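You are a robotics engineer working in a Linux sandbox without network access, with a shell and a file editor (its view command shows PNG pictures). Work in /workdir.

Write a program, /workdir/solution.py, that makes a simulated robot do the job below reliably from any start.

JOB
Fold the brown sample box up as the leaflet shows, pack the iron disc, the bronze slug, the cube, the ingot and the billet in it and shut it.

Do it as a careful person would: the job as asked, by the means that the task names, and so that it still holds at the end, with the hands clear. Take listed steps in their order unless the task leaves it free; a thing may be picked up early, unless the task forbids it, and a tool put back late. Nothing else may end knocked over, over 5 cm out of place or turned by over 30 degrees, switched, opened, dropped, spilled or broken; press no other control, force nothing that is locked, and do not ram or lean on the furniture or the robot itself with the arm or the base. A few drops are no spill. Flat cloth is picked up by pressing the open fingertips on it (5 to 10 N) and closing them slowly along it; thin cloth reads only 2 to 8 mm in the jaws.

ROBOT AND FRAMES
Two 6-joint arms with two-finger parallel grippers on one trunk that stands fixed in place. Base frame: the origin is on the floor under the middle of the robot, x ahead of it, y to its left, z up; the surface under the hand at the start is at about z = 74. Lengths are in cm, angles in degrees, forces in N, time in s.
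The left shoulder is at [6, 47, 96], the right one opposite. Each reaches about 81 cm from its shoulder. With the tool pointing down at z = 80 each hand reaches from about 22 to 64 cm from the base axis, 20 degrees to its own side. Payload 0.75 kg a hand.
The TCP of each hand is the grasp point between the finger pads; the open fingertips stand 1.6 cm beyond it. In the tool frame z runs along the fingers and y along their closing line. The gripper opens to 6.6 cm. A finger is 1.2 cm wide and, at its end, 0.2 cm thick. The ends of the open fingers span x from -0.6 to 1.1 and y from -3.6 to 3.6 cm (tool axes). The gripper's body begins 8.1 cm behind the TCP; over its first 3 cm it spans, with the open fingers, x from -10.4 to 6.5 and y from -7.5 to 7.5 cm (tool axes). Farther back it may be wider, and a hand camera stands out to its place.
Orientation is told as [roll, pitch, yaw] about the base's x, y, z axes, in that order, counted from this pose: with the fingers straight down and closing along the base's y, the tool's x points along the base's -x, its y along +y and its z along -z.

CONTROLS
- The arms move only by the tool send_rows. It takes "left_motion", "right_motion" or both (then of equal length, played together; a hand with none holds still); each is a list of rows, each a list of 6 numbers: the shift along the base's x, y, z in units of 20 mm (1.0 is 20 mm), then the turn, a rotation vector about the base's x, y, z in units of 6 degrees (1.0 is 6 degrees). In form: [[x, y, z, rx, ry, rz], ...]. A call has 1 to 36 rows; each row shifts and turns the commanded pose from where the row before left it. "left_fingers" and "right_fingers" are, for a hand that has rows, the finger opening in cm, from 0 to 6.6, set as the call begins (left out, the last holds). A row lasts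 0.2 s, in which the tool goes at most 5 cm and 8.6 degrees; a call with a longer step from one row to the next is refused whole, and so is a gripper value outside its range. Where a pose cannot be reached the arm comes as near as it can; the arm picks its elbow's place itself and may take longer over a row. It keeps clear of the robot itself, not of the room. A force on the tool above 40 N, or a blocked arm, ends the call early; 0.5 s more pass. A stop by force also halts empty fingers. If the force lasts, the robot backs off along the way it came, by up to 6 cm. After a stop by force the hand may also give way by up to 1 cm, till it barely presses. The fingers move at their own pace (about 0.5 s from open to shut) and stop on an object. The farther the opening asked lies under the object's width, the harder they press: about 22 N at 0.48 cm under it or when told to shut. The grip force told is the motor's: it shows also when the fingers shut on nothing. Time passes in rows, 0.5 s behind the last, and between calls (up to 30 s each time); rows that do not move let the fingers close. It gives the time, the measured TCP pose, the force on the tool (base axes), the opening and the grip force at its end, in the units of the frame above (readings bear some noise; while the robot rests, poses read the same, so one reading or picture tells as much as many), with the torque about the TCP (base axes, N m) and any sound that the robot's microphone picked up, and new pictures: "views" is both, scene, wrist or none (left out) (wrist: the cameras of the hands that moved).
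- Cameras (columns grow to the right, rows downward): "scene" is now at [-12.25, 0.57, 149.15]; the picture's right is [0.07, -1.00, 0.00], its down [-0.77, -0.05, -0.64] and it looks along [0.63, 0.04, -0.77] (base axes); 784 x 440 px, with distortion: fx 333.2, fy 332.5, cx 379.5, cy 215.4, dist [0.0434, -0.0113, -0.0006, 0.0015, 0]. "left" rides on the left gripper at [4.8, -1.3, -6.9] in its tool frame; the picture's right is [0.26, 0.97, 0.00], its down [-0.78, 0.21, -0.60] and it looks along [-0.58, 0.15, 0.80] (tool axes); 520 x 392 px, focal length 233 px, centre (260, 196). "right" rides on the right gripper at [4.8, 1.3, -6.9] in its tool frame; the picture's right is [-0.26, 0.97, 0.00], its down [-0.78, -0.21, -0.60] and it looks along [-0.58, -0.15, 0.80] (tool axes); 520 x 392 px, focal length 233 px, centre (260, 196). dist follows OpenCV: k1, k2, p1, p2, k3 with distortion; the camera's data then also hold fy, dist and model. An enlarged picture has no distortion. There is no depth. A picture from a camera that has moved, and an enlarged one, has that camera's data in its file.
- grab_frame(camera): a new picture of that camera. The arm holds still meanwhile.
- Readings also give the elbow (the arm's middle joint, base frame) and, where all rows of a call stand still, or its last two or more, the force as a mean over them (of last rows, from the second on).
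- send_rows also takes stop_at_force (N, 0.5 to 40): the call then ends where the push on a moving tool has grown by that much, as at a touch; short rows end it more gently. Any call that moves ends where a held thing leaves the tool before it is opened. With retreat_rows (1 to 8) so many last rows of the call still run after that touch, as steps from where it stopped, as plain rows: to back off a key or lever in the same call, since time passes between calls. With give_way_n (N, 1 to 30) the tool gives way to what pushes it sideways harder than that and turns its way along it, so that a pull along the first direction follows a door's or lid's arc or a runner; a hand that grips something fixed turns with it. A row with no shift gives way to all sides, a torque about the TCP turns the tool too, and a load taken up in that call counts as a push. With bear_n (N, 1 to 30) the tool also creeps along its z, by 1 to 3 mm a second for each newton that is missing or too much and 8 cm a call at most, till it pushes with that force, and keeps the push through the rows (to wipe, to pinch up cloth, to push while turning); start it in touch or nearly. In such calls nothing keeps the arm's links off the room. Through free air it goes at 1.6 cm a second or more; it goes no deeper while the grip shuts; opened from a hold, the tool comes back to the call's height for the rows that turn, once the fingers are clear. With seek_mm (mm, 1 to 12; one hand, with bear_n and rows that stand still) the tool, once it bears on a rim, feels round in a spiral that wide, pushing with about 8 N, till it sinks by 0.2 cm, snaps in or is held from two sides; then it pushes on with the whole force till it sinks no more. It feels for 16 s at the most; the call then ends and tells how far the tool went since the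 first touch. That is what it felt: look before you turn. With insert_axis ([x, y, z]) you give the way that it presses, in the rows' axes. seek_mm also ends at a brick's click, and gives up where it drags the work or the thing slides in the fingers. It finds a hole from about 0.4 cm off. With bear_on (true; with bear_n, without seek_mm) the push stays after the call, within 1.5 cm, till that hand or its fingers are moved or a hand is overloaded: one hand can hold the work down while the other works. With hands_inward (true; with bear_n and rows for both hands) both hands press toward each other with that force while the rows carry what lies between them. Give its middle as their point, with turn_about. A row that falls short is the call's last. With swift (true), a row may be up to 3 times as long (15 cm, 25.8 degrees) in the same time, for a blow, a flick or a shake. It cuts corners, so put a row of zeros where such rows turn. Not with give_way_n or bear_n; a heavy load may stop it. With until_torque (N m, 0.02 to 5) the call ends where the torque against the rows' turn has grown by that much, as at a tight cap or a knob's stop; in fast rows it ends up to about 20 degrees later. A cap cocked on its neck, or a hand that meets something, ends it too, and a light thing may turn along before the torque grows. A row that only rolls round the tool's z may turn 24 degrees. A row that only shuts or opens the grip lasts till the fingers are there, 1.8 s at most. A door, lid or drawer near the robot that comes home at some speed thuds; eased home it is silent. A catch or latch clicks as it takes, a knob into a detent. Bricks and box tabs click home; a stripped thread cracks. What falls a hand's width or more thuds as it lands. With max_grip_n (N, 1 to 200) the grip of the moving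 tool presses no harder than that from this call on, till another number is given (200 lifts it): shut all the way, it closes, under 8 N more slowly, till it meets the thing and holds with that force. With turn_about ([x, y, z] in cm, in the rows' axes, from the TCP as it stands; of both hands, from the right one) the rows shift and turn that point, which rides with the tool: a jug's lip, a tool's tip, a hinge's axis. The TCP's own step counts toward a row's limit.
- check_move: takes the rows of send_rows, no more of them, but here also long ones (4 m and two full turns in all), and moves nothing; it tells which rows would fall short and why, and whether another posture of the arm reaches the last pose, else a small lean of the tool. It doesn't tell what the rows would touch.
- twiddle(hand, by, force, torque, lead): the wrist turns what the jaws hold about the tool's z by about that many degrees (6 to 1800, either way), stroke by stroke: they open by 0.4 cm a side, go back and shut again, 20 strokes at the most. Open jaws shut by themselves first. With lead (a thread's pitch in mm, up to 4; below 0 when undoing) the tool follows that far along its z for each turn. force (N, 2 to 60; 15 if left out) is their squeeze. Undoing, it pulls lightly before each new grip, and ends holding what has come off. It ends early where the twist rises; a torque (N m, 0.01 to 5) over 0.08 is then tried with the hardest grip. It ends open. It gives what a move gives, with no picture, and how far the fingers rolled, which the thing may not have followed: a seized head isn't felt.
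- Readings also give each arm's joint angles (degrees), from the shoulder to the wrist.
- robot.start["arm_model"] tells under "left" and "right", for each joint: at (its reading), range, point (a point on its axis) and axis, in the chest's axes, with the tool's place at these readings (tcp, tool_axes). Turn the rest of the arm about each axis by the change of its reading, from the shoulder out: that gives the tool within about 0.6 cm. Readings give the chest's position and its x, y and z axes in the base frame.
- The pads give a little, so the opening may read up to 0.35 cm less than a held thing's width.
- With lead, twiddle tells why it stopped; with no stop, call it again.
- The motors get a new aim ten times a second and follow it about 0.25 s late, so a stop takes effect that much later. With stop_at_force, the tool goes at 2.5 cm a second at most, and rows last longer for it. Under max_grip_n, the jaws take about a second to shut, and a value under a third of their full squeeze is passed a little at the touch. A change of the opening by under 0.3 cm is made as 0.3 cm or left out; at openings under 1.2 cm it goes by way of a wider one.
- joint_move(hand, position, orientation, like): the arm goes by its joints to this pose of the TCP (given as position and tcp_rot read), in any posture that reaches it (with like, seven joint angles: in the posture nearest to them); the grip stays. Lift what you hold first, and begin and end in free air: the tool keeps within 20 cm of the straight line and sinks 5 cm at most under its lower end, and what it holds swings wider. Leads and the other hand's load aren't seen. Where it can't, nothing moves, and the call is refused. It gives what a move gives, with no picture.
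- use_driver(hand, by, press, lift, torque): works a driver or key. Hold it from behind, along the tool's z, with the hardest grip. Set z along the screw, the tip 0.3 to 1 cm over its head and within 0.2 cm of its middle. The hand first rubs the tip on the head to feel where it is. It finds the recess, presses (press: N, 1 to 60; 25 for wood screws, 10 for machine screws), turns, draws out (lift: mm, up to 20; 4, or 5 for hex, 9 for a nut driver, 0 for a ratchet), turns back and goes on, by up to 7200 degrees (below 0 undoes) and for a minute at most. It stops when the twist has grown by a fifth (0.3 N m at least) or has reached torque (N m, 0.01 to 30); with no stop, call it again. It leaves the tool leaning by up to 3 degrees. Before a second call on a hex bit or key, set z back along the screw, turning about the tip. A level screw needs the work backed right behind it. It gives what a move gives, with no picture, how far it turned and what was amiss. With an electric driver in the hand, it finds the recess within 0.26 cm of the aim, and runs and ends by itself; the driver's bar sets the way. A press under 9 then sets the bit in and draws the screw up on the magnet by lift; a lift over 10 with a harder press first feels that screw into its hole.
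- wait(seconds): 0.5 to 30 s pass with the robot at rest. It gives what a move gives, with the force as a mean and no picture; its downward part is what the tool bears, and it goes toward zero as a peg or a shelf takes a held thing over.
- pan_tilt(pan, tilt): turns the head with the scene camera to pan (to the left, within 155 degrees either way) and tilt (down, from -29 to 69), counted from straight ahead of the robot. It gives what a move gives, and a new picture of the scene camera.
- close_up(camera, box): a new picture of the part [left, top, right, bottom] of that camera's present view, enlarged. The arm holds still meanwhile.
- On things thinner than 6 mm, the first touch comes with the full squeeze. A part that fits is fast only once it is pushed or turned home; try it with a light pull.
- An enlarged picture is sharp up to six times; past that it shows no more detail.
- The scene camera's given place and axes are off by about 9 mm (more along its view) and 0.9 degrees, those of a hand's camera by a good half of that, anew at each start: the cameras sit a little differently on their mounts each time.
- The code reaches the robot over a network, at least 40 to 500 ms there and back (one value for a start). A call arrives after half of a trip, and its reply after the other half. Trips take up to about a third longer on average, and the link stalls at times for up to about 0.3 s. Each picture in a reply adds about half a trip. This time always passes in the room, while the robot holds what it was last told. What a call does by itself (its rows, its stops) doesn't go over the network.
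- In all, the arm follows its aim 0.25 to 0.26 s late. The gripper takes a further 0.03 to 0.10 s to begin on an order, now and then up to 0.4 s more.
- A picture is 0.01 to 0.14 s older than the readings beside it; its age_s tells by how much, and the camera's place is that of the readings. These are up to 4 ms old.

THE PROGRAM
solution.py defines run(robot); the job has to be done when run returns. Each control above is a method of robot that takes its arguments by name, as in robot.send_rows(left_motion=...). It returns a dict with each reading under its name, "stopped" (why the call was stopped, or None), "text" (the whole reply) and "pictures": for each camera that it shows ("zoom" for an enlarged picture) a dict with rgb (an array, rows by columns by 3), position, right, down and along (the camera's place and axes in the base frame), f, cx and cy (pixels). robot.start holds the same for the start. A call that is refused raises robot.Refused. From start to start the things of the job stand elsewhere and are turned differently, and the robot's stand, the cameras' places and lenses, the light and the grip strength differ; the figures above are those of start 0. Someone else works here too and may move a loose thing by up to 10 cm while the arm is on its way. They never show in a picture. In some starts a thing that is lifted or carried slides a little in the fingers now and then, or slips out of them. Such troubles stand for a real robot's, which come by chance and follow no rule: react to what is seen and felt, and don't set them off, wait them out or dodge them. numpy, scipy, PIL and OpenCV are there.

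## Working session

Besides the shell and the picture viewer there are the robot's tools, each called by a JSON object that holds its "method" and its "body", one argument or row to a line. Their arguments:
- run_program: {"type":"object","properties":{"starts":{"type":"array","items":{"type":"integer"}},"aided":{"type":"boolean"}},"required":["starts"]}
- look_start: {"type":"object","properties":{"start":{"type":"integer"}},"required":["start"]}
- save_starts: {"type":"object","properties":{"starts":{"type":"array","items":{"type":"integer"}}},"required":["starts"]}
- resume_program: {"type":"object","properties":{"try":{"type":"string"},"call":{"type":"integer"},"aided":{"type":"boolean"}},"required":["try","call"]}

Start 0 reads:
time_s: 0.0
left_position: [32.53, 13.97, 100.25]
left_tcp_rot: [0.5, 0.3, -0.1]
left_ft_force: [0.1, 0.2, 0.4]
left_torque: [0.04, -0.01, -0.01]
left_gripper_width: 6.61
left_finger_force: 0.0
left_joint angles: [51.2, 13.5, 0.0, 83.4, 0.0, 83.8, 51.1]
left_elbow: [14.01, 37.0, 123.81]
right_position: [31.54, -16.11, 106.83]
right_tcp_rot: [-0.5, 0.4, 0.1]
right_ft_force: [-0.1, 0.0, 0.1]
right_torque: [0.0, 0.01, -0.01]
right_gripper_width: 6.61
right_finger_force: 0.0
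right_joint angles: [50.4, 8.6, 0.0, 77.5, 0.0, 94.5, 50.3]
right_elbow: [12.6, -38.98, 124.79]
chest position: [0.0, 0.0, 96.01]
chest axes: [[1.0, -0.0002, 0.0], [0.0002, 1.0, 0.0], [0.0, 0.0, 1.0]]
head pan, tilt: [3.8, 50.5]
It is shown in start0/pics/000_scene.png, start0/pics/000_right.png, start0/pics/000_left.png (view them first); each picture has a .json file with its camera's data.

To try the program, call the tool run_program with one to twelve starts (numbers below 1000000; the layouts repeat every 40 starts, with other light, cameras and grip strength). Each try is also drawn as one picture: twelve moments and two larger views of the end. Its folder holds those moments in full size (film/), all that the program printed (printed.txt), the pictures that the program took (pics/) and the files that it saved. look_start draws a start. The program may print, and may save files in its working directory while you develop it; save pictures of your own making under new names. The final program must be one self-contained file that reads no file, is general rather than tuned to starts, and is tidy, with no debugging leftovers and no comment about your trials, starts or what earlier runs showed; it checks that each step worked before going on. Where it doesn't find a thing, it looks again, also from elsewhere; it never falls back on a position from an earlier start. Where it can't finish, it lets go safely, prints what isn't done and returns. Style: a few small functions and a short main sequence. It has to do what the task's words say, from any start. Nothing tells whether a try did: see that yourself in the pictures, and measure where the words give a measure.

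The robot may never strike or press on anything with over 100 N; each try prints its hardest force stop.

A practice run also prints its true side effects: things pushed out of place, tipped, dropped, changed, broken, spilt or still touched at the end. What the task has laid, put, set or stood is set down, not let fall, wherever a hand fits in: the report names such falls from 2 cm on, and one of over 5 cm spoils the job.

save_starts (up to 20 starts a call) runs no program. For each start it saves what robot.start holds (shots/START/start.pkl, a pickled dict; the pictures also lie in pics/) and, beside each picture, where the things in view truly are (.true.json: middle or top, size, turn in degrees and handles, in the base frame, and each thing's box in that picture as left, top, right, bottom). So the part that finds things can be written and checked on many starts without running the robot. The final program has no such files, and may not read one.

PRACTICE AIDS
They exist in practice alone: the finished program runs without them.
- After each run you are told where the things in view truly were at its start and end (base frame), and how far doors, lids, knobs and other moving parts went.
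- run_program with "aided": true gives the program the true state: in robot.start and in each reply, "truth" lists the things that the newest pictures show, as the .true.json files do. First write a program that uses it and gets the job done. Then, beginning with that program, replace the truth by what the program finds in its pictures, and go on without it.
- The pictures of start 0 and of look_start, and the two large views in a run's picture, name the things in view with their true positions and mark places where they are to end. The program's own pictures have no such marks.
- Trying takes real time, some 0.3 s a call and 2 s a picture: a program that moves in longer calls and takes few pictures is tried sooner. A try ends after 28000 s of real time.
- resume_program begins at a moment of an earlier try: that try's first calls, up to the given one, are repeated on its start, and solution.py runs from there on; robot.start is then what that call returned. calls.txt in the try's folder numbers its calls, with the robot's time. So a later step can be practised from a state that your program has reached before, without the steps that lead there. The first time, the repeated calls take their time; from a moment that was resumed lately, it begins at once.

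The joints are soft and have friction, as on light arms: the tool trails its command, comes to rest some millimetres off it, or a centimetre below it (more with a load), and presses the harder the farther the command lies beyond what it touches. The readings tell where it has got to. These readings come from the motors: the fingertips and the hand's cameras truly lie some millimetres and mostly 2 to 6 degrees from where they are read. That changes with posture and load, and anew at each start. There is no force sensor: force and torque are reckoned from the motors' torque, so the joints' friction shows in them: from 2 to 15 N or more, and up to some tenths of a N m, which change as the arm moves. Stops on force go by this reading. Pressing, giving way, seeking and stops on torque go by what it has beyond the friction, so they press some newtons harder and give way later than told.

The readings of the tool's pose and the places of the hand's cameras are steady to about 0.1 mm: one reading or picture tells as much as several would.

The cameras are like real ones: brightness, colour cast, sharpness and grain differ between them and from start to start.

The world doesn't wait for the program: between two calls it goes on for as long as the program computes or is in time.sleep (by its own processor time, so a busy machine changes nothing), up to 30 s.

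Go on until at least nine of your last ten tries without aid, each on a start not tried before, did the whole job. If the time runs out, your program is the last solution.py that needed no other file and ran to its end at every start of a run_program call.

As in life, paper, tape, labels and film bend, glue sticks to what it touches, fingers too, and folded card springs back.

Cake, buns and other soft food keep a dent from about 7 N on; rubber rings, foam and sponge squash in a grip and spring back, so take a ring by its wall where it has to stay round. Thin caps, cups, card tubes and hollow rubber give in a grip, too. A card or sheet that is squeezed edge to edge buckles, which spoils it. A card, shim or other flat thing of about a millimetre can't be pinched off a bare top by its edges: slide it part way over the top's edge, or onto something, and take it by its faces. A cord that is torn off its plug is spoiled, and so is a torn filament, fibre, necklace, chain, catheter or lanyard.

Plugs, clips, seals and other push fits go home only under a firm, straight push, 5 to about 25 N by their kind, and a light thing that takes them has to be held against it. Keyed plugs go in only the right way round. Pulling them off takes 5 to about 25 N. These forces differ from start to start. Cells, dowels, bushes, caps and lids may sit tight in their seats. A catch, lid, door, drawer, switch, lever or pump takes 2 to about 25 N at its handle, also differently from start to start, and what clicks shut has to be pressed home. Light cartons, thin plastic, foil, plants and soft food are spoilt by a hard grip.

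```bash
cd /workdir && ls -laR . | head -50 && cat start0/pics/*.json; nproc; free -g; python3 -c "import cv2, scipy, numpy; print(cv2.__version__, scipy.__version__, numpy.__version__)"
```

```text
.:
total 16
drwxr-xr-x  4 agent agent 4096 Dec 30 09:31 .
drwxr-xr-x 22 root  root  4096 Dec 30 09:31 ..
drwxr-xr-x  2 agent agent 4096 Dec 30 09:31 pics
drwxr-xr-x  3 agent agent 4096 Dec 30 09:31 start0

./pics:
total 8
drwxr-xr-x 2 agent agent 4096 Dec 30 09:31 .
drwxr-xr-x 4 agent agent 4096 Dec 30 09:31 ..

./start0:
total 12
drwxr-xr-x 3 agent agent 4096 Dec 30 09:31 .
drwxr-xr-x 4 agent agent 4096 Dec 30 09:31 ..
drwxr-xr-x 2 agent agent 4096 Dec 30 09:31 pics

./start0/pics:
total 1140
drwxr-xr-x 2 agent agent   4096 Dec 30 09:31 .
drwxr-xr-x 3 agent agent   4096 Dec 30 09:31 ..
-rw-r--r-- 1 agent agent    194 Jan  1  1970 000_left.json
-rw-r--r-- 1 agent agent 293142 Jan  1  1970 000_left.png
-rw-r--r-- 1 agent agent    199 Jan  1  1970 000_right.json
-rw-r--r-- 1 agent agent 291979 Jan  1  1970 000_right.png
-rw-r--r-- 1 agent agent    275 Jan  1  1970 000_scene.json
-rw-r--r-- 1 agent agent 553659 Jan  1  1970 000_scene.png
{"position": [27.81, 12.65, 107.16], "right": [-0.2528, 0.9675, 0.0109], "down": [0.781, 0.1974, 0.5926], "along": [0.571, 0.1584, -0.8055], "f": 233.3, "cx": 260.0, "cy": 196.0, "age_s": 0.034}{"position": [26.82, -14.87, 113.78], "right": [0.2559, 0.9667, -0.0094], "down": [0.7807, -0.2009, 0.5917], "along": [0.5702, -0.1587, -0.8061], "f": 233.3, "cx": 260.0, "cy": 196.0, "age_s": 0.025}{"position": [-12.25, 0.57, 149.15], "right": [0.0664, -0.9978, 0.0], "down": [-0.7702, -0.0513, -0.6357], "along": [0.6343, 0.0422, -0.7719], "f": 333.2, "cx": 379.5, "cy": 215.4, "fy": 332.5, "dist": [0.0434, -0.0113, -0.0006, 0.0015, 0], "model": "radial",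 "age_s": 0.039}2
               total        used        free      shared  buff/cache   available
Mem:               3           0           3           0           0           3
Swap:              0           0           0
4.12.0 1.16.1 2.3.5
```

View /workdir/start0/pics/000_scene.png

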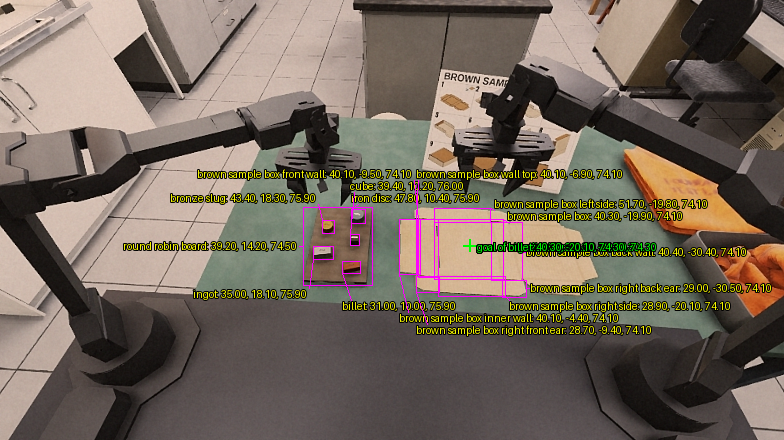

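View /workdir/start0/pics/000_left.png

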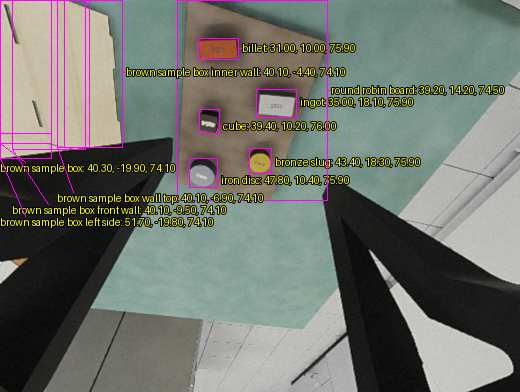

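View /workdir/start0/pics/000_right.png

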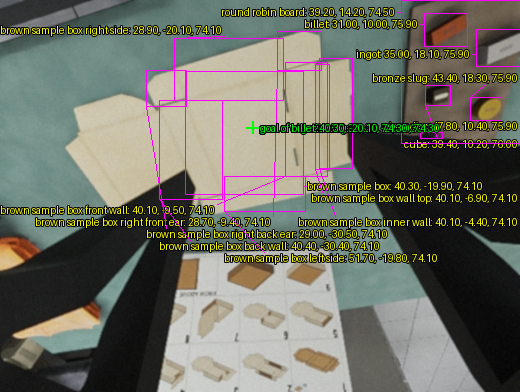

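{"method": "save_starts", "body": {
  "starts": [0,1,2,3,4,5,6,7,8,9,10,11,12,13,14,15,16,17,18,19]
}}

```text
shots/0: start.pkl, pics/000_scene.true.json, pics/000_right.true.json, pics/000_left.true.json
shots/1: start.pkl, pics/000_scene.true.json, pics/000_right.true.json, pics/000_left.true.json
shots/2: start.pkl, pics/000_scene.true.json, pics/000_right.true.json, pics/000_left.true.json
shots/3: start.pkl, pics/000_scene.true.json, pics/000_right.true.json, pics/000_left.true.json
shots/4: start.pkl, pics/000_scene.true.json, pics/000_right.true.json, pics/000_left.true.json
shots/5: start.pkl, pics/000_scene.true.json, pics/000_right.true.json, pics/000_left.true.json
shots/6: start.pkl, pics/000_scene.true.json, pics/000_right.true.json, pics/000_left.true.json
shots/7: start.pkl, pics/000_scene.true.json, pics/000_right.true.json, pics/000_left.true.json
shots/8: start.pkl, pics/000_scene.true.json, pics/000_right.true.json, pics/000_left.true.json
shots/9: start.pkl, pics/000_scene.true.json, pics/000_right.true.json, pics/000_left.true.json
shots/10: start.pkl, pics/000_scene.true.json, pics/000_right.true.json, pics/000_left.true.json
shots/11: start.pkl, pics/000_scene.true.json, pics/000_right.true.json, pics/000_left.true.json
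shots/12: start.pkl, pics/000_scene.true.json, pics/000_right.true.json, pics/000_left.true.json
shots/13: start.pkl, pics/000_scene.true.json, pics/000_right.true.json, pics/000_left.true.json
shots/14: start.pkl, pics/000_scene.true.json, pics/000_right.true.json, pics/000_left.true.json
shots/15: start.pkl, pics/000_scene.true.json, pics/000_right.true.json, pics/000_left.true.json
shots/16: start.pkl, pics/000_scene.true.json, pics/000_right.true.json, pics/000_left.true.json
shots/17: start.pkl, pics/000_scene.true.json, pics/000_right.true.json, pics/000_left.true.json
shots/18: start.pkl, pics/000_scene.true.json, pics/000_right.true.json, pics/000_left.true.json
shots/19: start.pkl, pics/000_scene.true.json, pics/000_right.true.json, pics/000_left.true.json
```

```bash
cd /workdir && ls shots shots/0 shots/0/pics; cat shots/0/pics/*scene*.true.json
```

```text
shots:
0
1
10
11
12
13
14
15
16
17
18
19
2
3
4
5
6
7
8
9

shots/0:
pics
start.pkl

shots/0/pics:
000_left.json
000_left.png
000_left.true.json
000_right.json
000_right.png
000_right.true.json
000_scene.json
000_scene.png
000_scene.true.json
{"time_s": 0.0, "things": [{"name": "brown sample box", "centre": [40.3, -19.9, 74.1], "size": [18.3, 16.3, 0.3], "yaw": -179.0, "tilt": 0, "foot_top_z": [74.0, 74.3], "box": [434, 219, 503, 279]}, {"name": "iron disc", "centre": [47.8, 10.4, 75.9], "size": [4.2, 4.2, 1.8], "yaw": -101.0, "tilt": 0, "foot_top_z": [75.0, 76.8], "box": [351, 209, 365, 223]}, {"name": "brown sample box inside", "top": [40.3, -20.1, 74.3], "size": [15.6, 12.6], "yaw": -179.0}, {"name": "bronze slug", "centre": [43.4, 18.3, 75.9], "size": [3.2, 3.2, 1.8], "yaw": -94.0, "tilt": 0, "foot_top_z": [75.0, 76.8], "box": [322, 220, 334, 233]}, {"name": "cube", "centre": [39.4, 10.2, 76.0], "size":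 [2.2, 2.2, 2.1], "yaw": -87.0, "tilt": 0, "foot_top_z": [75.0, 77.1], "box": [350, 234, 359, 245]}, {"name": "ingot", "centre": [35.0, 18.1, 75.9], "size": [5.0, 2.8, 1.8], "yaw": -80.0, "tilt": 0, "foot_top_z": [75.0, 76.8], "box": [313, 246, 333, 259]}, {"name": "billet", "centre": [31.0, 10.0, 75.9], "size": [4.2, 1.8, 1.8], "yaw": -73.0, "tilt": 0, "foot_top_z": [75.0, 76.8], "box": [342, 261, 360, 273]}, {"name": "round robin board", "centre": [39.2, 14.2, 74.5], "size": [16.0, 24.0, 1.0], "yaw": -89.0, "tilt": 0, "foot_top_z": [74.0, 75.0], "box": [303, 207, 372, 285]}, {"name": "brown sample box inner wall", "centre": [40.1, -4.4, 74.1], "handles": [[40.0, -3.0, 74.1]], "moves": "turns", "axis": [1.0, 0.01, 0.0], "pivot": [40.1, -6.6, 74.1], "now": 0.0, "shut_open": [90.0, 0.0], "box": [399, 219, 417, 274]}, {"name": "brown sample box right side", "centre": [28.9, -20.1, 74.1], "moves": "turns", "axis": [-0.01, 1.0, 0.0], "pivot": [31.1, -20.1, 74.1], "now": 0.0, "shut_open": [90.0, 0.0], "box": [438, 276, 505, 296]}, {"name": "brown sample box right front ear", "centre": [28.7, -9.4, 74.1], "handles": [[29.1, -7.2, 74.1]], "moves": "turns", "axis": [1.0, 0.01, 0.0], "pivot": [28.7, -12.3, 74.1], "now": -0.0, "shut_open": [90.0, 0.0], "box": [416, 276, 439, 292]}, {"name": "brown sample box wall top", "centre": [40.1, -6.9, 74.1], "moves": "turns", "axis": [1.0, 0.01, 0.0], "pivot": [40.1, -7.3, 74.1], "now": -0.0, "shut_open": [90.0, 0.0], "box": [416, 219, 420, 274]}, {"name": "brown sample box front wall", "centre": [40.1, -9.5, 74.1], "moves": "turns", "axis": [1.0, 0.01, 0.0], "pivot": [40.2, -11.8, 74.1], "now": -0.0, "shut_open": [90.0, 0.0], "box": [418, 219, 438, 277]}, {"name": "brown sample box right back ear", "centre": [29.0, -30.5, 74.1], "handles":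 [[29.5, -32.4, 74.1]], "moves": "turns", "axis": [-1.0, -0.01, 0.0], "pivot": [28.9, -27.9, 74.1], "now": 0.0, "shut_open": [90.0, 0.0], "box": [502, 280, 526, 297]}, {"name": "brown sample box back wall", "centre": [40.4, -30.4, 74.1], "moves": "turns", "axis": [-1.0, -0.01, 0.0], "pivot": [40.4, -28.1, 74.1], "now": -0.0, "shut_open": [90.0, 0.0], "box": [491, 222, 522, 280]}, {"name": "brown sample box left side", "centre": [51.7, -19.8, 74.1], "moves": "turns", "axis": [0.01, -1.0, 0.0], "pivot": [49.4, -19.8, 74.1], "now": 0.0, "shut_open": [90.0, 0.0], "box": [434, 208, 490, 222]}]}
```

```bash
cd /workdir && cat > show_true.py <<'E'
import json,glob,sys
for s in range(20):
    th={}
    for c in ('scene','left','right'):
        for t in json.load(open(f'shots/{s}/pics/000_{c}.true.json'))['things']:
            th[t['name']]=t
    print('--',s, len(th))
    for n,t in th.items():
        if 'size' in t: print('  ',n,t.get('centre',t.get('top')),t['size'],t['yaw'])
E
python3 show_true.py; python3 - <<'E'
import pickle
d=pickle.load(open('/workdir/shots/0/start.pkl','rb'))
for k,v in d.items():
    if k!='pictures': print(k,':',v)
print({k:{a:(b if a!='rgb' else b.shape) for a,b in v.items()} for k,v in d['pictures'].items()})
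E
```

```text
-- 0 16
   brown sample box [40.3, -19.9, 74.1] [18.3, 16.3, 0.3] -179.0
   iron disc [47.8, 10.4, 75.9] [4.2, 4.2, 1.8] -101.0
   brown sample box inside [40.3, -20.1, 74.3] [15.6, 12.6] -179.0
   bronze slug [43.4, 18.3, 75.9] [3.2, 3.2, 1.8] -94.0
   cube [39.4, 10.2, 76.0] [2.2, 2.2, 2.1] -87.0
   ingot [35.0, 18.1, 75.9] [5.0, 2.8, 1.8] -80.0
   billet [31.0, 10.0, 75.9] [4.2, 1.8, 1.8] -73.0
   round robin board [39.2, 14.2, 74.5] [16.0, 24.0, 1.0] -89.0
-- 1 16
   brown sample box [33.0, -28.0, 74.1] [18.3, 16.3, 0.3] 172.0
   iron disc [38.7, -0.1, 75.9] [4.2, 4.2, 1.8] -162.0
   brown sample box inside [33.0, -28.1, 74.3] [15.6, 12.6] 172.0
   bronze slug [43.5, 7.5, 75.9] [3.2, 3.2, 1.8] -155.0
   cube [34.5, 7.1, 76.0] [2.2, 2.2, 2.1] -148.0
   ingot [39.3, 14.8, 75.9] [5.0, 2.8, 1.8] -141.0
   billet [30.3, 14.4, 75.9] [4.2, 1.8, 1.8] -134.0
   round robin board [37.9, 9.2, 74.5] [16.0, 24.0, 1.0] -150.0
-- 2 16
   brown sample box [36.2, -32.8, 74.1] [18.3, 16.3, 0.3] 165.0
   iron disc [41.0, 1.9, 75.9] [4.2, 4.2, 1.8] 114.0
   brown sample box inside [36.1, -33.0, 74.3] [15.6, 12.6] 165.0
   bronze slug [49.0, -2.2, 75.9] [3.2, 3.2, 1.8] 121.0
   cube [47.8, 6.8, 76.0] [2.2, 2.2, 2.1] 128.0
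   ingot [55.9, 2.7, 75.9] [5.0, 2.8, 1.8] 135.0
   billet [54.6, 11.7, 75.9] [4.2, 1.8, 1.8] 142.0
   round robin board [50.2, 3.6, 74.5] [16.0, 24.0, 1.0] 126.0
-- 3 16
   brown sample box [32.6, -16.5, 74.1] [18.3, 16.3, 0.3] -147.0
   iron disc [35.2, 9.7, 75.9] [4.2, 4.2, 1.8] -151.0
   brown sample box inside [32.7, -16.6, 74.3] [15.6, 12.6] -147.0
   bronze slug [38.4, 18.1, 75.9] [3.2, 3.2, 1.8] -144.0
   cube [29.7, 16.0, 76.0] [2.2, 2.2, 2.1] -137.0
   ingot [32.9, 24.4, 75.9] [5.0, 2.8, 1.8] -130.0
   billet [24.1, 22.3, 75.9] [4.2, 1.8, 1.8] -123.0
   round robin board [32.6, 18.7, 74.5] [16.0, 24.0, 1.0] -139.0
-- 4 16
   brown sample box [45.2, -17.6, 74.1] [18.3, 16.3, 0.3] 174.0
   iron disc [44.6, 26.7, 75.9] [4.2, 4.2, 1.8] 35.0
   brown sample box inside [45.1, -17.7, 74.3] [15.6, 12.6] 174.0
   bronze slug [42.1, 18.0, 75.9] [3.2, 3.2, 1.8] 42.0
   cube [50.7, 21.0, 76.0] [2.2, 2.2, 2.1] 49.0
   ingot [48.2, 12.3, 75.9] [5.0, 2.8, 1.8] 56.0
   billet [56.8, 15.2, 75.9] [4.2, 1.8, 1.8] 63.0
   round robin board [48.0, 18.0, 74.5] [16.0, 24.0, 1.0] 47.0
-- 5 16
   brown sample box [41.2, -35.2, 74.1] [18.3, 16.3, 0.3] -153.0
   iron disc [36.9, -1.8, 75.9] [4.2, 4.2, 1.8] 132.0
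   brown sample box inside [41.3, -35.3, 74.3] [15.6, 12.6] -153.0
   bronze slug [45.8, -3.1, 75.9] [3.2, 3.2, 1.8] 139.0
   cube [41.8, 5.0, 76.0] [2.2, 2.2, 2.1] 146.0
   ingot [50.7, 3.7, 75.9] [5.0, 2.8, 1.8] 153.0
   billet [46.7, 11.8, 75.9] [4.2, 1.8, 1.8] 160.0
   round robin board [45.1, 2.7, 74.5] [16.0, 24.0, 1.0] 144.0
-- 6 16
   brown sample box [45.3, -25.9, 74.1] [18.3, 16.3, 0.3] 130.0
   iron disc [56.1, 12.7, 75.9] [4.2, 4.2, 1.8] -25.0
   brown sample box inside [45.1, -26.0, 74.3] [15.6, 12.6] 130.0
   bronze slug [47.3, 10.4, 75.9] [3.2, 3.2, 1.8] -18.0
   cube [54.1, 4.5, 76.0] [2.2, 2.2, 2.1] -11.0
   ingot [45.4, 2.2, 75.9] [5.0, 2.8, 1.8] -4.0
   billet [52.2, -3.7, 75.9] [4.2, 1.8, 1.8] 3.0
   round robin board [50.2, 5.3, 74.5] [16.0, 24.0, 1.0] -13.0
-- 7 16
   brown sample box [40.4, -17.1, 74.1] [18.3, 16.3, 0.3] 157.0
   iron disc [53.1, 3.4, 75.9] [4.2, 4.2, 1.8] -139.0
   brown sample box inside [40.4, -17.3, 74.3] [15.6, 12.6] 157.0
   bronze slug [54.5, 12.4, 75.9] [3.2, 3.2, 1.8] -132.0
   cube [46.4, 8.5, 76.0] [2.2, 2.2, 2.1] -125.0
   ingot [47.8, 17.4, 75.9] [5.0, 2.8, 1.8] -118.0
   billet [39.7, 13.5, 75.9] [4.2, 1.8, 1.8] -111.0
   round robin board [48.7, 11.7, 74.5] [16.0, 24.0, 1.0] -127.0
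-- 8 16
   brown sample box [37.6, -32.4, 74.1] [18.3, 16.3, 0.3] 17.0
   iron disc [51.7, 9.2, 75.9] [4.2, 4.2, 1.8] -113.0
   brown sample box inside [37.6, -32.2, 74.3] [15.6, 12.6] 17.0
   bronze slug [49.1, 17.8, 75.9] [3.2, 3.2, 1.8] -106.0
   cube [43.5, 10.7, 76.0] [2.2, 2.2, 2.1] -99.0
   ingot [40.8, 19.4, 75.9] [5.0, 2.8, 1.8] -92.0
   billet [35.2, 12.3, 75.9] [4.2, 1.8, 1.8] -85.0
   round robin board [44.1, 14.7, 74.5] [16.0, 24.0, 1.0] -101.0
-- 9 14
   brown sample box [50.8, -23.4, 74.1] [18.3, 16.3, 0.3] -172.0
   iron disc [47.7, 22.7, 75.9] [4.2, 4.2, 1.8] 28.0
   brown sample box inside [50.9, -23.5, 74.3] [15.6, 12.6] -172.0
   bronze slug [44.3, 14.3, 75.9] [3.2, 3.2, 1.8] 35.0
   cube [53.1, 16.2, 76.0] [2.2, 2.2, 2.1] 42.0
   ingot [49.7, 7.9, 75.9] [5.0, 2.8, 1.8] 49.0
   billet [58.5, 9.8, 75.9] [4.2, 1.8, 1.8] 56.0
   round robin board [50.1, 13.6, 74.5] [16.0, 24.0, 1.0] 40.0
-- 10 16
   brown sample box [39.1, -37.9, 74.1] [18.3, 16.3, 0.3] -178.0
   iron disc [50.8, 11.4, 75.9] [4.2, 4.2, 1.8] -26.0
   brown sample box inside [39.1, -38.1, 74.3] [15.6, 12.6] -178.0
   bronze slug [42.0, 9.3, 75.9] [3.2, 3.2, 1.8] -19.0
   cube [48.7, 3.3, 76.0] [2.2, 2.2, 2.1] -12.0
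   ingot [39.9, 1.2, 75.9] [5.0, 2.8, 1.8] -5.0
   billet [46.6, -4.9, 75.9] [4.2, 1.8, 1.8] 2.0
   round robin board [44.8, 4.2, 74.5] [16.0, 24.0, 1.0] -14.0
-- 11 16
   brown sample box [42.5, -23.0, 74.1] [18.3, 16.3, 0.3] -173.0
   iron disc [54.2, 19.8, 75.9] [4.2, 4.2, 1.8] 3.0
   brown sample box inside [42.5, -23.2, 74.3] [15.6, 12.6] -173.0
   bronze slug [47.5, 13.8, 75.9] [3.2, 3.2, 1.8] 10.0
   cube [56.3, 11.7, 76.0] [2.2, 2.2, 2.1] 17.0
   ingot [49.7, 5.6, 75.9] [5.0, 2.8, 1.8] 24.0
   billet [58.5, 3.6, 75.9] [4.2, 1.8, 1.8] 31.0
   round robin board [52.5, 10.6, 74.5] [16.0, 24.0, 1.0] 15.0
-- 12 16
   brown sample box [46.3, -18.5, 74.1] [18.3, 16.3, 0.3] -169.0
   iron disc [41.3, 27.6, 75.9] [4.2, 4.2, 1.8] 55.0
   brown sample box inside [46.3, -18.7, 74.3] [15.6, 12.6] -169.0
   bronze slug [42.0, 18.6, 75.9] [3.2, 3.2, 1.8] 62.0
   cube [49.0, 24.3, 76.0] [2.2, 2.2, 2.1] 69.0
   ingot [49.8, 15.3, 75.9] [5.0, 2.8, 1.8] 76.0
   billet [56.7, 21.0, 75.9] [4.2, 1.8, 1.8] 83.0
   round robin board [47.5, 20.6, 74.5] [16.0, 24.0, 1.0] 67.0
-- 13 16
   brown sample box [35.9, -29.3, 74.1] [18.3, 16.3, 0.3] 154.0
   iron disc [46.8, -6.4, 75.9] [4.2, 4.2, 1.8] -160.0
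   brown sample box inside [35.8, -29.5, 74.3] [15.6, 12.6] 154.0
   bronze slug [51.4, 1.4, 75.9] [3.2, 3.2, 1.8] -153.0
   cube [42.4, 0.7, 76.0] [2.2, 2.2, 2.1] -146.0
   ingot [46.9, 8.5, 75.9] [5.0, 2.8, 1.8] -139.0
   billet [37.9, 7.8, 75.9] [4.2, 1.8, 1.8] -132.0
   round robin board [45.7, 2.9, 74.5] [16.0, 24.0, 1.0] -148.0
-- 14 16
   brown sample box [50.3, -27.8, 74.1] [18.3, 16.3, 0.3] 161.0
   iron disc [61.0, 12.4, 75.9] [4.2, 4.2, 1.8] -44.0
   brown sample box inside [50.2, -27.9, 74.3] [15.6, 12.6] 161.0
   bronze slug [52.0, 13.1, 75.9] [3.2, 3.2, 1.8] -37.0
   cube [56.5, 5.3, 76.0] [2.2, 2.2, 2.1] -30.0
   ingot [47.5, 6.1, 75.9] [5.0, 2.8, 1.8] -23.0
   billet [52.0, -1.8, 75.9] [4.2, 1.8, 1.8] -16.0
-- 15 16
   brown sample box [53.7, -26.9, 74.1] [18.3, 16.3, 0.3] 159.0
   iron disc [47.1, 12.7, 75.9] [4.2, 4.2, 1.8] -5.0
   brown sample box inside [53.6, -27.1, 74.3] [15.6, 12.6] 159.0
   bronze slug [39.7, 7.5, 75.9] [3.2, 3.2, 1.8] 2.0
   cube [48.1, 4.3, 76.0] [2.2, 2.2, 2.1] 9.0
   ingot [40.7, -0.8, 75.9] [5.0, 2.8, 1.8] 16.0
   billet [49.2, -4.0, 75.9] [4.2, 1.8, 1.8] 23.0
   round robin board [44.2, 3.7, 74.5] [16.0, 24.0, 1.0] 7.0
-- 16 16
   brown sample box [40.4, -30.1, 74.1] [18.3, 16.3, 0.3] 172.0
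   iron disc [43.1, -1.9, 75.9] [4.2, 4.2, 1.8] 144.0
   brown sample box inside [40.3, -30.3, 74.3] [15.6, 12.6] 172.0
   bronze slug [52.2, -1.3, 75.9] [3.2, 3.2, 1.8] 151.0
   cube [46.6, 5.8, 76.0] [2.2, 2.2, 2.1] 158.0
   ingot [55.6, 6.4, 75.9] [5.0, 2.8, 1.8] 165.0
   billet [50.0, 13.5, 75.9] [4.2, 1.8, 1.8] 172.0
   round robin board [50.3, 4.3, 74.5] [16.0, 24.0, 1.0] 156.0
-- 17 16
   brown sample box [40.6, -32.4, 74.1] [18.3, 16.3, 0.3] -164.0
   iron disc [48.8, -5.5, 75.9] [4.2, 4.2, 1.8] -132.0
   brown sample box inside [40.6, -32.6, 74.3] [15.6, 12.6] -164.0
   bronze slug [49.1, 3.5, 75.9] [3.2, 3.2, 1.8] -125.0
   cube [41.5, -1.3, 76.0] [2.2, 2.2, 2.1] -118.0
   ingot [41.8, 7.7, 75.9] [5.0, 2.8, 1.8] -111.0
   billet [34.2, 2.8, 75.9] [4.2, 1.8, 1.8] -104.0
   round robin board [43.4, 2.2, 74.5] [16.0, 24.0, 1.0] -120.0
-- 18 16
   brown sample box [35.9, -24.2, 74.1] [18.3, 16.3, 0.3] 161.0
   iron disc [32.8, 13.0, 75.9] [4.2, 4.2, 1.8] 74.0
   brown sample box inside [35.9, -24.4, 74.3] [15.6, 12.6] 161.0
   bronze slug [36.5, 4.7, 75.9] [3.2, 3.2, 1.8] 81.0
   cube [41.2, 12.4, 76.0] [2.2, 2.2, 2.1] 88.0
   ingot [44.9, 4.2, 75.9] [5.0, 2.8, 1.8] 95.0
   billet [49.6, 11.9, 75.9] [4.2, 1.8, 1.8] 102.0
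   round robin board [41.0, 8.4, 74.5] [16.0, 24.0, 1.0] 86.0
-- 19 16
   brown sample box [43.5, -24.6, 74.1] [18.3, 16.3, 0.3] -156.0
   iron disc [34.7, 9.7, 75.9] [4.2, 4.2, 1.8] 165.0
   brown sample box inside [43.6, -24.7, 74.3] [15.6, 12.6] -156.0
   bronze slug [42.9, 13.4, 75.9] [3.2, 3.2, 1.8] 172.0
   cube [35.2, 18.1, 76.0] [2.2, 2.2, 2.1] 179.0
   ingot [43.4, 21.8, 75.9] [5.0, 2.8, 1.8] -174.0
   billet [35.7, 26.5, 75.9] [4.2, 1.8, 1.8] -167.0
   round robin board [39.2, 17.9, 74.5] [16.0, 24.0, 1.0] 177.0
stopped : None
text : time_s: 0.0
left_position: [32.53, 13.97, 100.25]
left_tcp_rot: [0.5, 0.3, -0.1]
left_ft_force: [0.1, 0.2, 0.4]
left_torque: [0.04, -0.01, -0.01]
left_gripper_width: 6.61
left_finger_force: 0.0
left_joint angles: [51.2, 13.5, 0.0, 83.4, 0.0, 83.8, 51.1]
left_elbow: [14.01, 37.0, 123.81]
right_position: [31.54, -16.11, 106.83]
right_tcp_rot: [-0.5, 0.4, 0.1]
right_ft_force: [-0.1, 0.0, 0.1]
right_torque: [0.0, 0.01, -0.01]
right_gripper_width: 6.61
right_finger_force: 0.0
right_joint angles: [50.4, 8.6, 0.0, 77.5, 0.0, 94.5, 50.3]
right_elbow: [12.6, -38.98, 124.79]
chest position: [0.0, 0.0, 96.01]
chest axes: [[1.0, -0.0002, 0.0], [0.0002, 1.0, 0.0], [0.0, 0.0, 1.0]]
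head pan, tilt: [3.8, 50.5]
time_s : 0.0
left_position : [32.53, 13.97, 100.25]
left_tcp_rot : [0.5, 0.3, -0.1]
left_ft_force : [0.1, 0.2, 0.4]
left_torque : [0.04, -0.01, -0.01]
left_gripper_width : 6.61
left_finger_force : 0.0
left_joint angles : [51.2, 13.5, 0.0, 83.4, 0.0, 83.8, 51.1]
left_elbow : [14.01, 37.0, 123.81]
right_position : [31.54, -16.11, 106.83]
right_tcp_rot : [-0.5, 0.4, 0.1]
right_ft_force : [-0.1, 0.0, 0.1]
right_torque : [0.0, 0.01, -0.01]
right_gripper_width : 6.61
right_finger_force : 0.0
right_joint angles : [50.4, 8.6, 0.0, 77.5, 0.0, 94.5, 50.3]
right_elbow : [12.6, -38.98, 124.79]
chest position : [0.0, 0.0, 96.01]
chest axes : [[1.0, -0.0002, 0.0], [0.0002, 1.0, 0.0], [0.0, 0.0, 1.0]]
head pan, tilt : [3.8, 50.5]
arm_model : {'left': {'at': [51.21, 13.47, 0.0, 83.36, 0.01, 83.78, 51.07], 'range': [[-175.0, 175.0], [-104.0, 70.0], [0.0, 0.0], [2.0, 178.0], [-175.0, 175.0], [-105.0, 126.0], [-175.0, 175.0]], 'point': [[6.0, 47.0, -4.8], [6.0, 47.0, 0.0], [6.0, 47.0, 0.0], [14.01, 37.04, 27.79], [26.45, 21.56, 25.41], [32.67, 13.82, 24.22], [32.6, 13.91, 13.75]], 'axis': [[0.0, 0.0, -1.0], [0.7794, 0.6265, 0.0], [0.0, 0.0, 0.0], [0.7794, 0.6265, 0.0], [-0.6221, 0.7739, 0.119], [0.7794, 0.6265, -0.0002], [0.0069, -0.0083, 0.9999]], 'slides': [False, False, False, False, False, False, False], 'tcp': [32.54, 13.99, 4.25], 'tool_axes': [[-1.0, 0.0015, 0.0061], [0.0015, 1.0, 0.0083], [-0.0061, 0.0083, -0.9999]]}, 'right': {'at': [50.4, 8.59, 0.0, 77.55, 0.01, 94.48, 50.26], 'range': [[-175.0, 175.0], [-104.0, 70.0], [0.0, 0.0], [2.0, 178.0], [-175.0, 175.0], [-105.0, 126.0], [-175.0, 175.0]], 'point': [[6.0, -47.0, -4.81], [6.0, -47.0, 0.0], [6.0, -47.0, 0.0], [12.61, -39.01, 28.77], [25.33, -23.64, 30.12], [31.69, -15.95, 30.8], [31.62, -16.03, 20.32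]], 'axis': [[0.0, 0.0, 1.0], [-0.7705, 0.6375, 0.0], [0.0, 0.0, 0.0], [-0.7705, 0.6375, 0.0], [0.636, 0.7687, 0.0675], [-0.7705, 0.6374, 0.0002], [-0.007, -0.0081, -0.9999]], 'slides': [False, False, False, False, False, False, False], 'tcp': [31.56, -16.11, 10.83], 'tool_axes': [[-1.0, -0.0016, 0.0062], [-0.0017, 1.0, -0.008], [-0.0062, -0.0081, -0.9999]]}}
{'scene': {'position': array([-12.25,   0.57, 149.15]), 'right': array([ 0.0664, -0.9978,  0.    ]), 'down': array([-0.7702, -0.0513, -0.6357]), 'along': array([ 0.6343,  0.0422, -0.7719]), 'f': 333.2, 'cx': 379.5, 'cy': 215.4, 'fy': 332.5, 'dist': array([ 0.0434, -0.0113, -0.0006,  0.0015,  0.    ]), 'model': 'radial', 'age_s': 0.039, 'rgb': (440, 784, 3)}, 'right': {'position': array([ 26.82, -14.87, 113.78]), 'right': array([ 0.2559,  0.9667, -0.0094]), 'down': array([ 0.7807, -0.2009,  0.5917]), 'along': array([ 0.5702, -0.1587, -0.8061]), 'f': 233.3, 'cx': 260.0, 'cy': 196.0, 'age_s': 0.025, 'rgb': (392, 520, 3)}, 'left': {'position': array([ 27.81,  12.65, 107.16]), 'right': array([-0.2528,  0.9675,  0.0109]), 'down': array([0.781 , 0.1974, 0.5926]), 'along': array([ 0.571 ,  0.1584, -0.8055]), 'f': 233.3, 'cx': 260.0, 'cy': 196.0, 'age_s': 0.034, 'rgb': (392, 520, 3)}}
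```

```bash
cd /workdir && python3 - <<'E'
from PIL import Image
W=Image.new('RGB',(784*2,440*4))
for i in range(8):
    W.paste(Image.open(f'shots/{i}/pics/000_scene.png'),((i%2)*784,(i//2)*440))
W.save('pics/m0.png')
E
```

```text
(no output)
```

View /workdir/pics/m0.png

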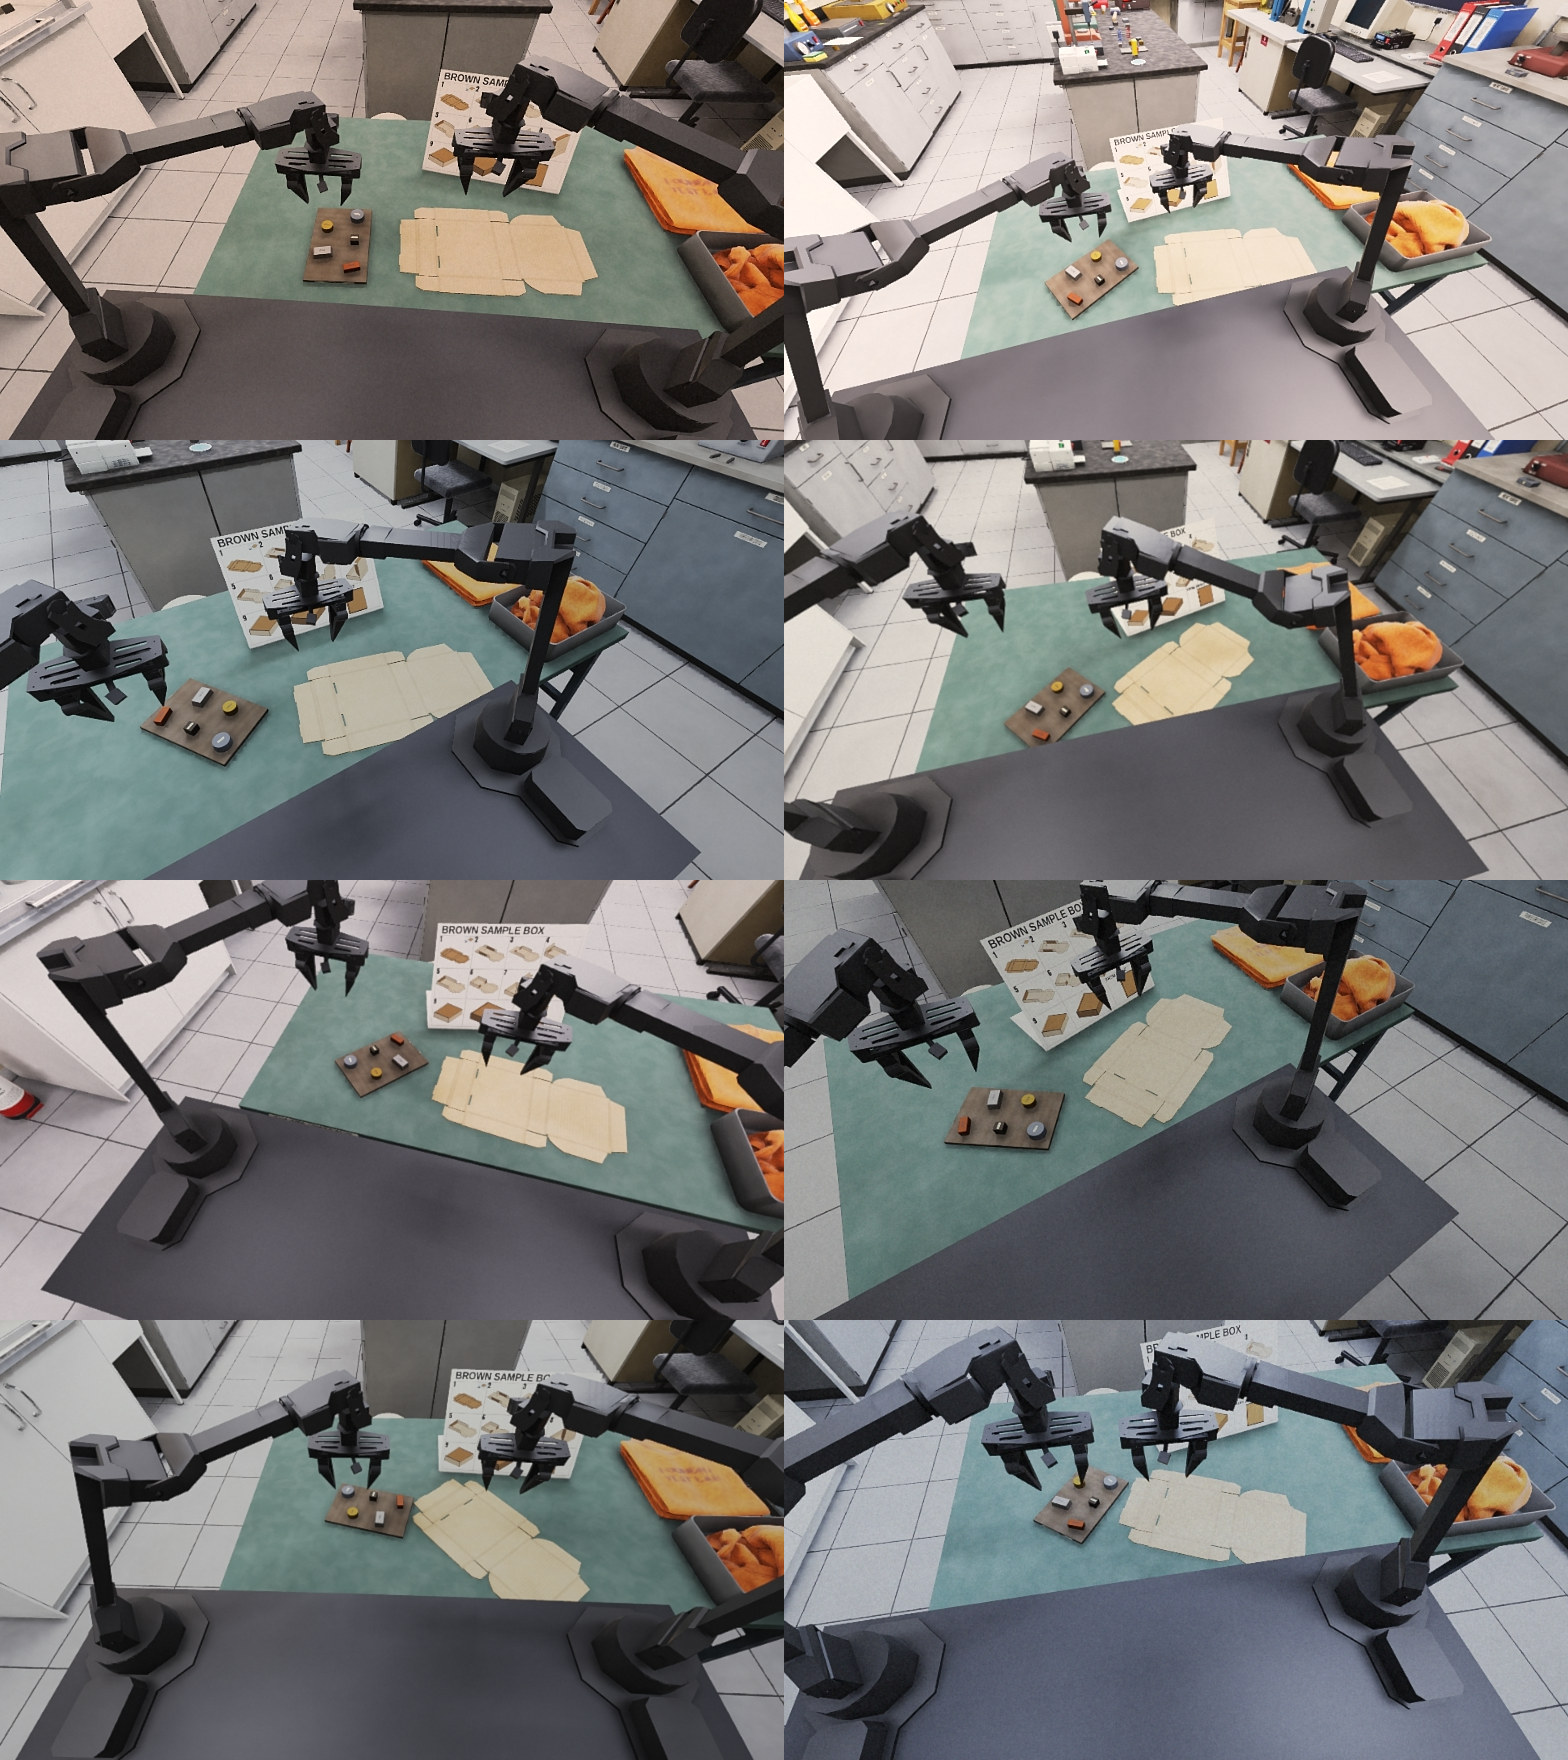

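```bash
cd /workdir && cat > solution.py <<'E'
import numpy as np
from PIL import Image
def run(robot):
    n=8
    r=robot.send_rows(left_motion=[[0,1.2,0.5,0,0,0]]*n, right_motion=[[0,-1.8,0.2,0,0,0]]*n, views='scene')
    print(r['text'])
    r=robot.close_up(camera='scene',box=[420,60,590,200])
    print(r['text'])
    for b in ([425,70,505,135],[495,70,585,135],[420,125,505,200],[490,125,580,200]):
        r=robot.close_up(camera='scene',box=b)
    r=robot.close_up(camera='scene',box=[390,190,610,310])
    r=robot.close_up(camera='scene',box=[390,200,510,300])
    r=robot.close_up(camera='scene',box=[490,200,610,300])
    r=robot.close_up(camera='scene',box=[290,200,390,295])
E
```

```text
(no output)
```

{"method": "run_program", "body": {
  "starts": [0],
  "aided": true
}}

```text
start 0: the program ran to its end; ended at 5 s after 10 calls; force stops 0; side effects: none; picture: runs/002_start0/film.png
truly, at the start (base frame, cm): brown sample box middle [40.3, -19.9, 74.1], turned -179.0 degrees; iron disc middle [47.8, 10.4, 75.9], turned -101.0 degrees; brown sample box inside top [40.3, -20.1, 74.3], turned -179.0 degrees; bronze slug middle [43.4, 18.3, 75.9], turned -94.0 degrees; cube middle [39.4, 10.2, 76.0], turned -87.0 degrees; ingot middle [35.0, 18.1, 75.9], turned -80.0 degrees; billet middle [31.0, 10.0, 75.9], turned -73.0 degrees; round robin board middle [39.2, 14.2, 74.5], turned -89.0 degrees; brown sample box inner wall middle [40.1, -4.4, 74.1], turned to 0.0 degrees (shut 90.0, open 0.0); brown sample box right side middle [28.9, -20.1, 74.1], turned to 0.0 degrees (shut 90.0, open 0.0); brown sample box right front ear middle [28.7, -9.4, 74.1], turned to -0.0 degrees (shut 90.0, open 0.0); brown sample box wall top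 middle [40.1, -6.9, 74.1], turned to -0.0 degrees (shut 90.0, open 0.0); brown sample box front wall middle [40.1, -9.5, 74.1], turned to -0.0 degrees (shut 90.0, open 0.0); brown sample box right back ear middle [29.0, -30.5, 74.1], turned to 0.0 degrees (shut 90.0, open 0.0); brown sample box back wall middle [40.4, -30.4, 74.1], turned to -0.0 degrees (shut 90.0, open 0.0); brown sample box left side middle [51.7, -19.8, 74.1], turned to 0.0 degrees (shut 90.0, open 0.0)
truly, at the end (base frame, cm): brown sample box middle [40.3, -19.9, 74.1], turned -179.0 degrees; iron disc middle [47.8, 10.4, 75.9], turned -101.0 degrees; brown sample box inside top [40.3, -20.1, 74.3], turned -179.0 degrees; bronze slug middle [43.4, 18.3, 75.9], turned -94.0 degrees; cube middle [39.4, 10.2, 76.0], turned -87.0 degrees; ingot middle [35.0, 18.1, 75.9], turned -80.0 degrees; billet middle [31.0, 10.0, 75.9], turned -73.0 degrees; brown sample box right lid wing middle [30.1, -40.7, 74.1], turned to 0.0 degrees (shut 90.0, open 0.0); brown sample box lid middle [40.6, -40.3, 74.1], turned to 0.0 degrees (shut 90.0, open 0.0); brown sample box lid flap middle [40.7, -49.7, 74.1], turned to 0.0 degrees (shut 90.0, open 0.0); brown sample box right back ear middle [29.0, -30.5, 74.1], turned to 0.0 degrees (shut 90.0, open 0.0); round robin board middle [39.2, 14.2, 74.5], turned -89.0 degrees; brown sample box back wall middle [40.4, -30.4, 74.1], turned to -0.0 degrees (shut 90.0, open 0.0); brown sample box left lid wing middle [51.0, -40.4, 74.1], turned to 0.0 degrees (shut 90.0, open 0.0); brown sample box right side middle [28.9, -20.1, 74.1], turned to 0.0 degrees (shut 90.0, open 0.0); brown sample box left back ear middle [51.8, -30.2, 74.1], turned to 0.0 degrees (shut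 90.0, open 0.0)
truly, parts that move: brown sample box inner wall turns from 90 (shut) to 0 (open) degrees: 0 at the start, 0 to 0 on the way, 0 at the end; brown sample box right side turns from 90 (shut) to 0 (open) degrees: 0 at the start, 0 to 0 on the way, 0 at the end; brown sample box right front ear turns from 90 (shut) to 0 (open) degrees: -0 at the start, -0 to -0 on the way, -0 at the end; brown sample box wall top turns from 90 (shut) to 0 (open) degrees: -0 at the start, -0 to -0 on the way, -0 at the end; brown sample box front wall turns from 90 (shut) to 0 (open) degrees: -0 at the start, -0 to -0 on the way, -0 at the end; brown sample box right back ear turns from 90 (shut) to 0 (open) degrees: 0 at the start, 0 to 0 on the way, 0 at the end; brown sample box back wall turns from 90 (shut) to 0 (open) degrees: -0 at the start, -0 to -0 on the way, -0 at the end; brown sample box left side turns from 90 (shut) to 0 (open) degrees: 0 at the start, 0 to 0 on the way, 0 at the end
time_s: 2.2
left_position: [32.98, 32.88, 108.21]
left_tcp_rot: [0.3, 0.9, -0.1]
left_ft_force: [3.7, -2.0, 2.1]
left_torque: [-0.01, -0.15, 0.01]
left_gripper_width: 6.61
left_finger_force: 0.1
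left_joint angles: [27.5, -9.7, 0.0, 96.6, 0.2, 94.1, 27.4]
left_elbow: [6.72, 46.59, 126.6]
right_position: [31.82, -44.87, 110.16]
right_tcp_rot: [0.1, 0.7, 0.2]
right_ft_force: [3.9, 0.3, 2.4]
right_torque: [-0.03, -0.13, -0.03]
right_gripper_width: 6.61
right_finger_force: 0.1
right_joint angles: [4.6, -18.0, 0.0, 100.8, 0.1, 98.0, 4.5]
right_elbow: [2.4, -47.3, 126.4]
left joints allow a turn about the tool's z of: [200.0, -140.0]
right joints allow a turn about the tool's z of: [170.0, -180.0]
chest position: [0.0, 0.0, 96.01]
chest axes: [[1.0, 0.0, 0.0], [0.0, 1.0, 0.0], [0.0, 0.0, 1.0]]
head pan, tilt: [3.8, 50.5]
3.19 times; it has an f, cx and cy of its own
```

```bash
cd /workdir && ls -R runs/002_start0 | head -60; cat runs/002_start0/calls.txt; python3 -c "
from PIL import Image;import glob
for f in sorted(glob.glob('runs/002_start0/pics/*.png')): print(f,Image.open(f).size)"
```

```text
runs/002_start0:
calls.txt
film
film.png
pics
printed.txt
solution.py

runs/002_start0/film:
00_0s.png
01_0s.png
02_0s.png
03_2s.png
04_2s.png
05_2s.png
06_2s.png
07_2s.png
08_2s.png
09_5s.png
10_5s.png
11_5s.png

runs/002_start0/pics:
000_left.json
000_left.png
000_right.json
000_right.png
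000_scene.json
000_scene.png
001_scene.json
001_scene.png
002_zoom.json
002_zoom.png
003_zoom.json
003_zoom.png
004_zoom.json
004_zoom.png
005_zoom.json
005_zoom.png
006_zoom.json
006_zoom.png
007_zoom.json
007_zoom.png
008_zoom.json
008_zoom.png
009_zoom.json
009_zoom.png
010_zoom.json
010_zoom.png
1 2.2 s send_rows
2 2.5 s close_up
3 2.7 s close_up
4 3.0 s close_up
5 3.2 s close_up
6 3.4 s close_up
7 3.7 s close_up
8 3.9 s close_up
9 4.2 s close_up
10 4.4 s close_up
runs/002_start0/pics/000_left.png (520, 392)
runs/002_start0/pics/000_right.png (520, 392)
runs/002_start0/pics/000_scene.png (784, 440)
runs/002_start0/pics/001_scene.png (784, 440)
runs/002_start0/pics/002_zoom.png (784, 443)
runs/002_start0/pics/003_zoom.png (784, 443)
runs/002_start0/pics/004_zoom.png (784, 443)
runs/002_start0/pics/005_zoom.png (784, 443)
runs/002_start0/pics/006_zoom.png (784, 443)
runs/002_start0/pics/007_zoom.png (784, 443)
runs/002_start0/pics/008_zoom.png (784, 443)
runs/002_start0/pics/009_zoom.png (784, 443)
runs/002_start0/pics/010_zoom.png (784, 443)
```

```bash
cd /workdir && cat > mont.py <<'E'
import sys
from PIL import Image
def mont(files,out,cols=2,scale=1):
    ims=[Image.open(f).convert('RGB') for f in files]
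    ims=[i.resize((int(i.width*scale),int(i.height*scale)),Image.LANCZOS) for i in ims]
    w=max(i.width for i in ims);h=max(i.height for i in ims)
    W=Image.new('RGB',(w*cols,h*((len(ims)+cols-1)//cols)))
    for k,i in enumerate(ims): W.paste(i,((k%cols)*w,(k//cols)*h))
    W.save(out)
if __name__=='__main__':
    mont(sys.argv[4:],sys.argv[1],int(sys.argv[2]),float(sys.argv[3]))
E
P=runs/002_start0/pics; python3 mont.py pics/a.png 2 1 $P/00[3-6]_zoom.png;  python3 mont.py pics/b.png 2 1 $P/00[7-9]_zoom.png $P/010_zoom.png
```

```text
(no output)
```

View /workdir/pics/a.png

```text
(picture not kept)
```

View /workdir/pics/b.png

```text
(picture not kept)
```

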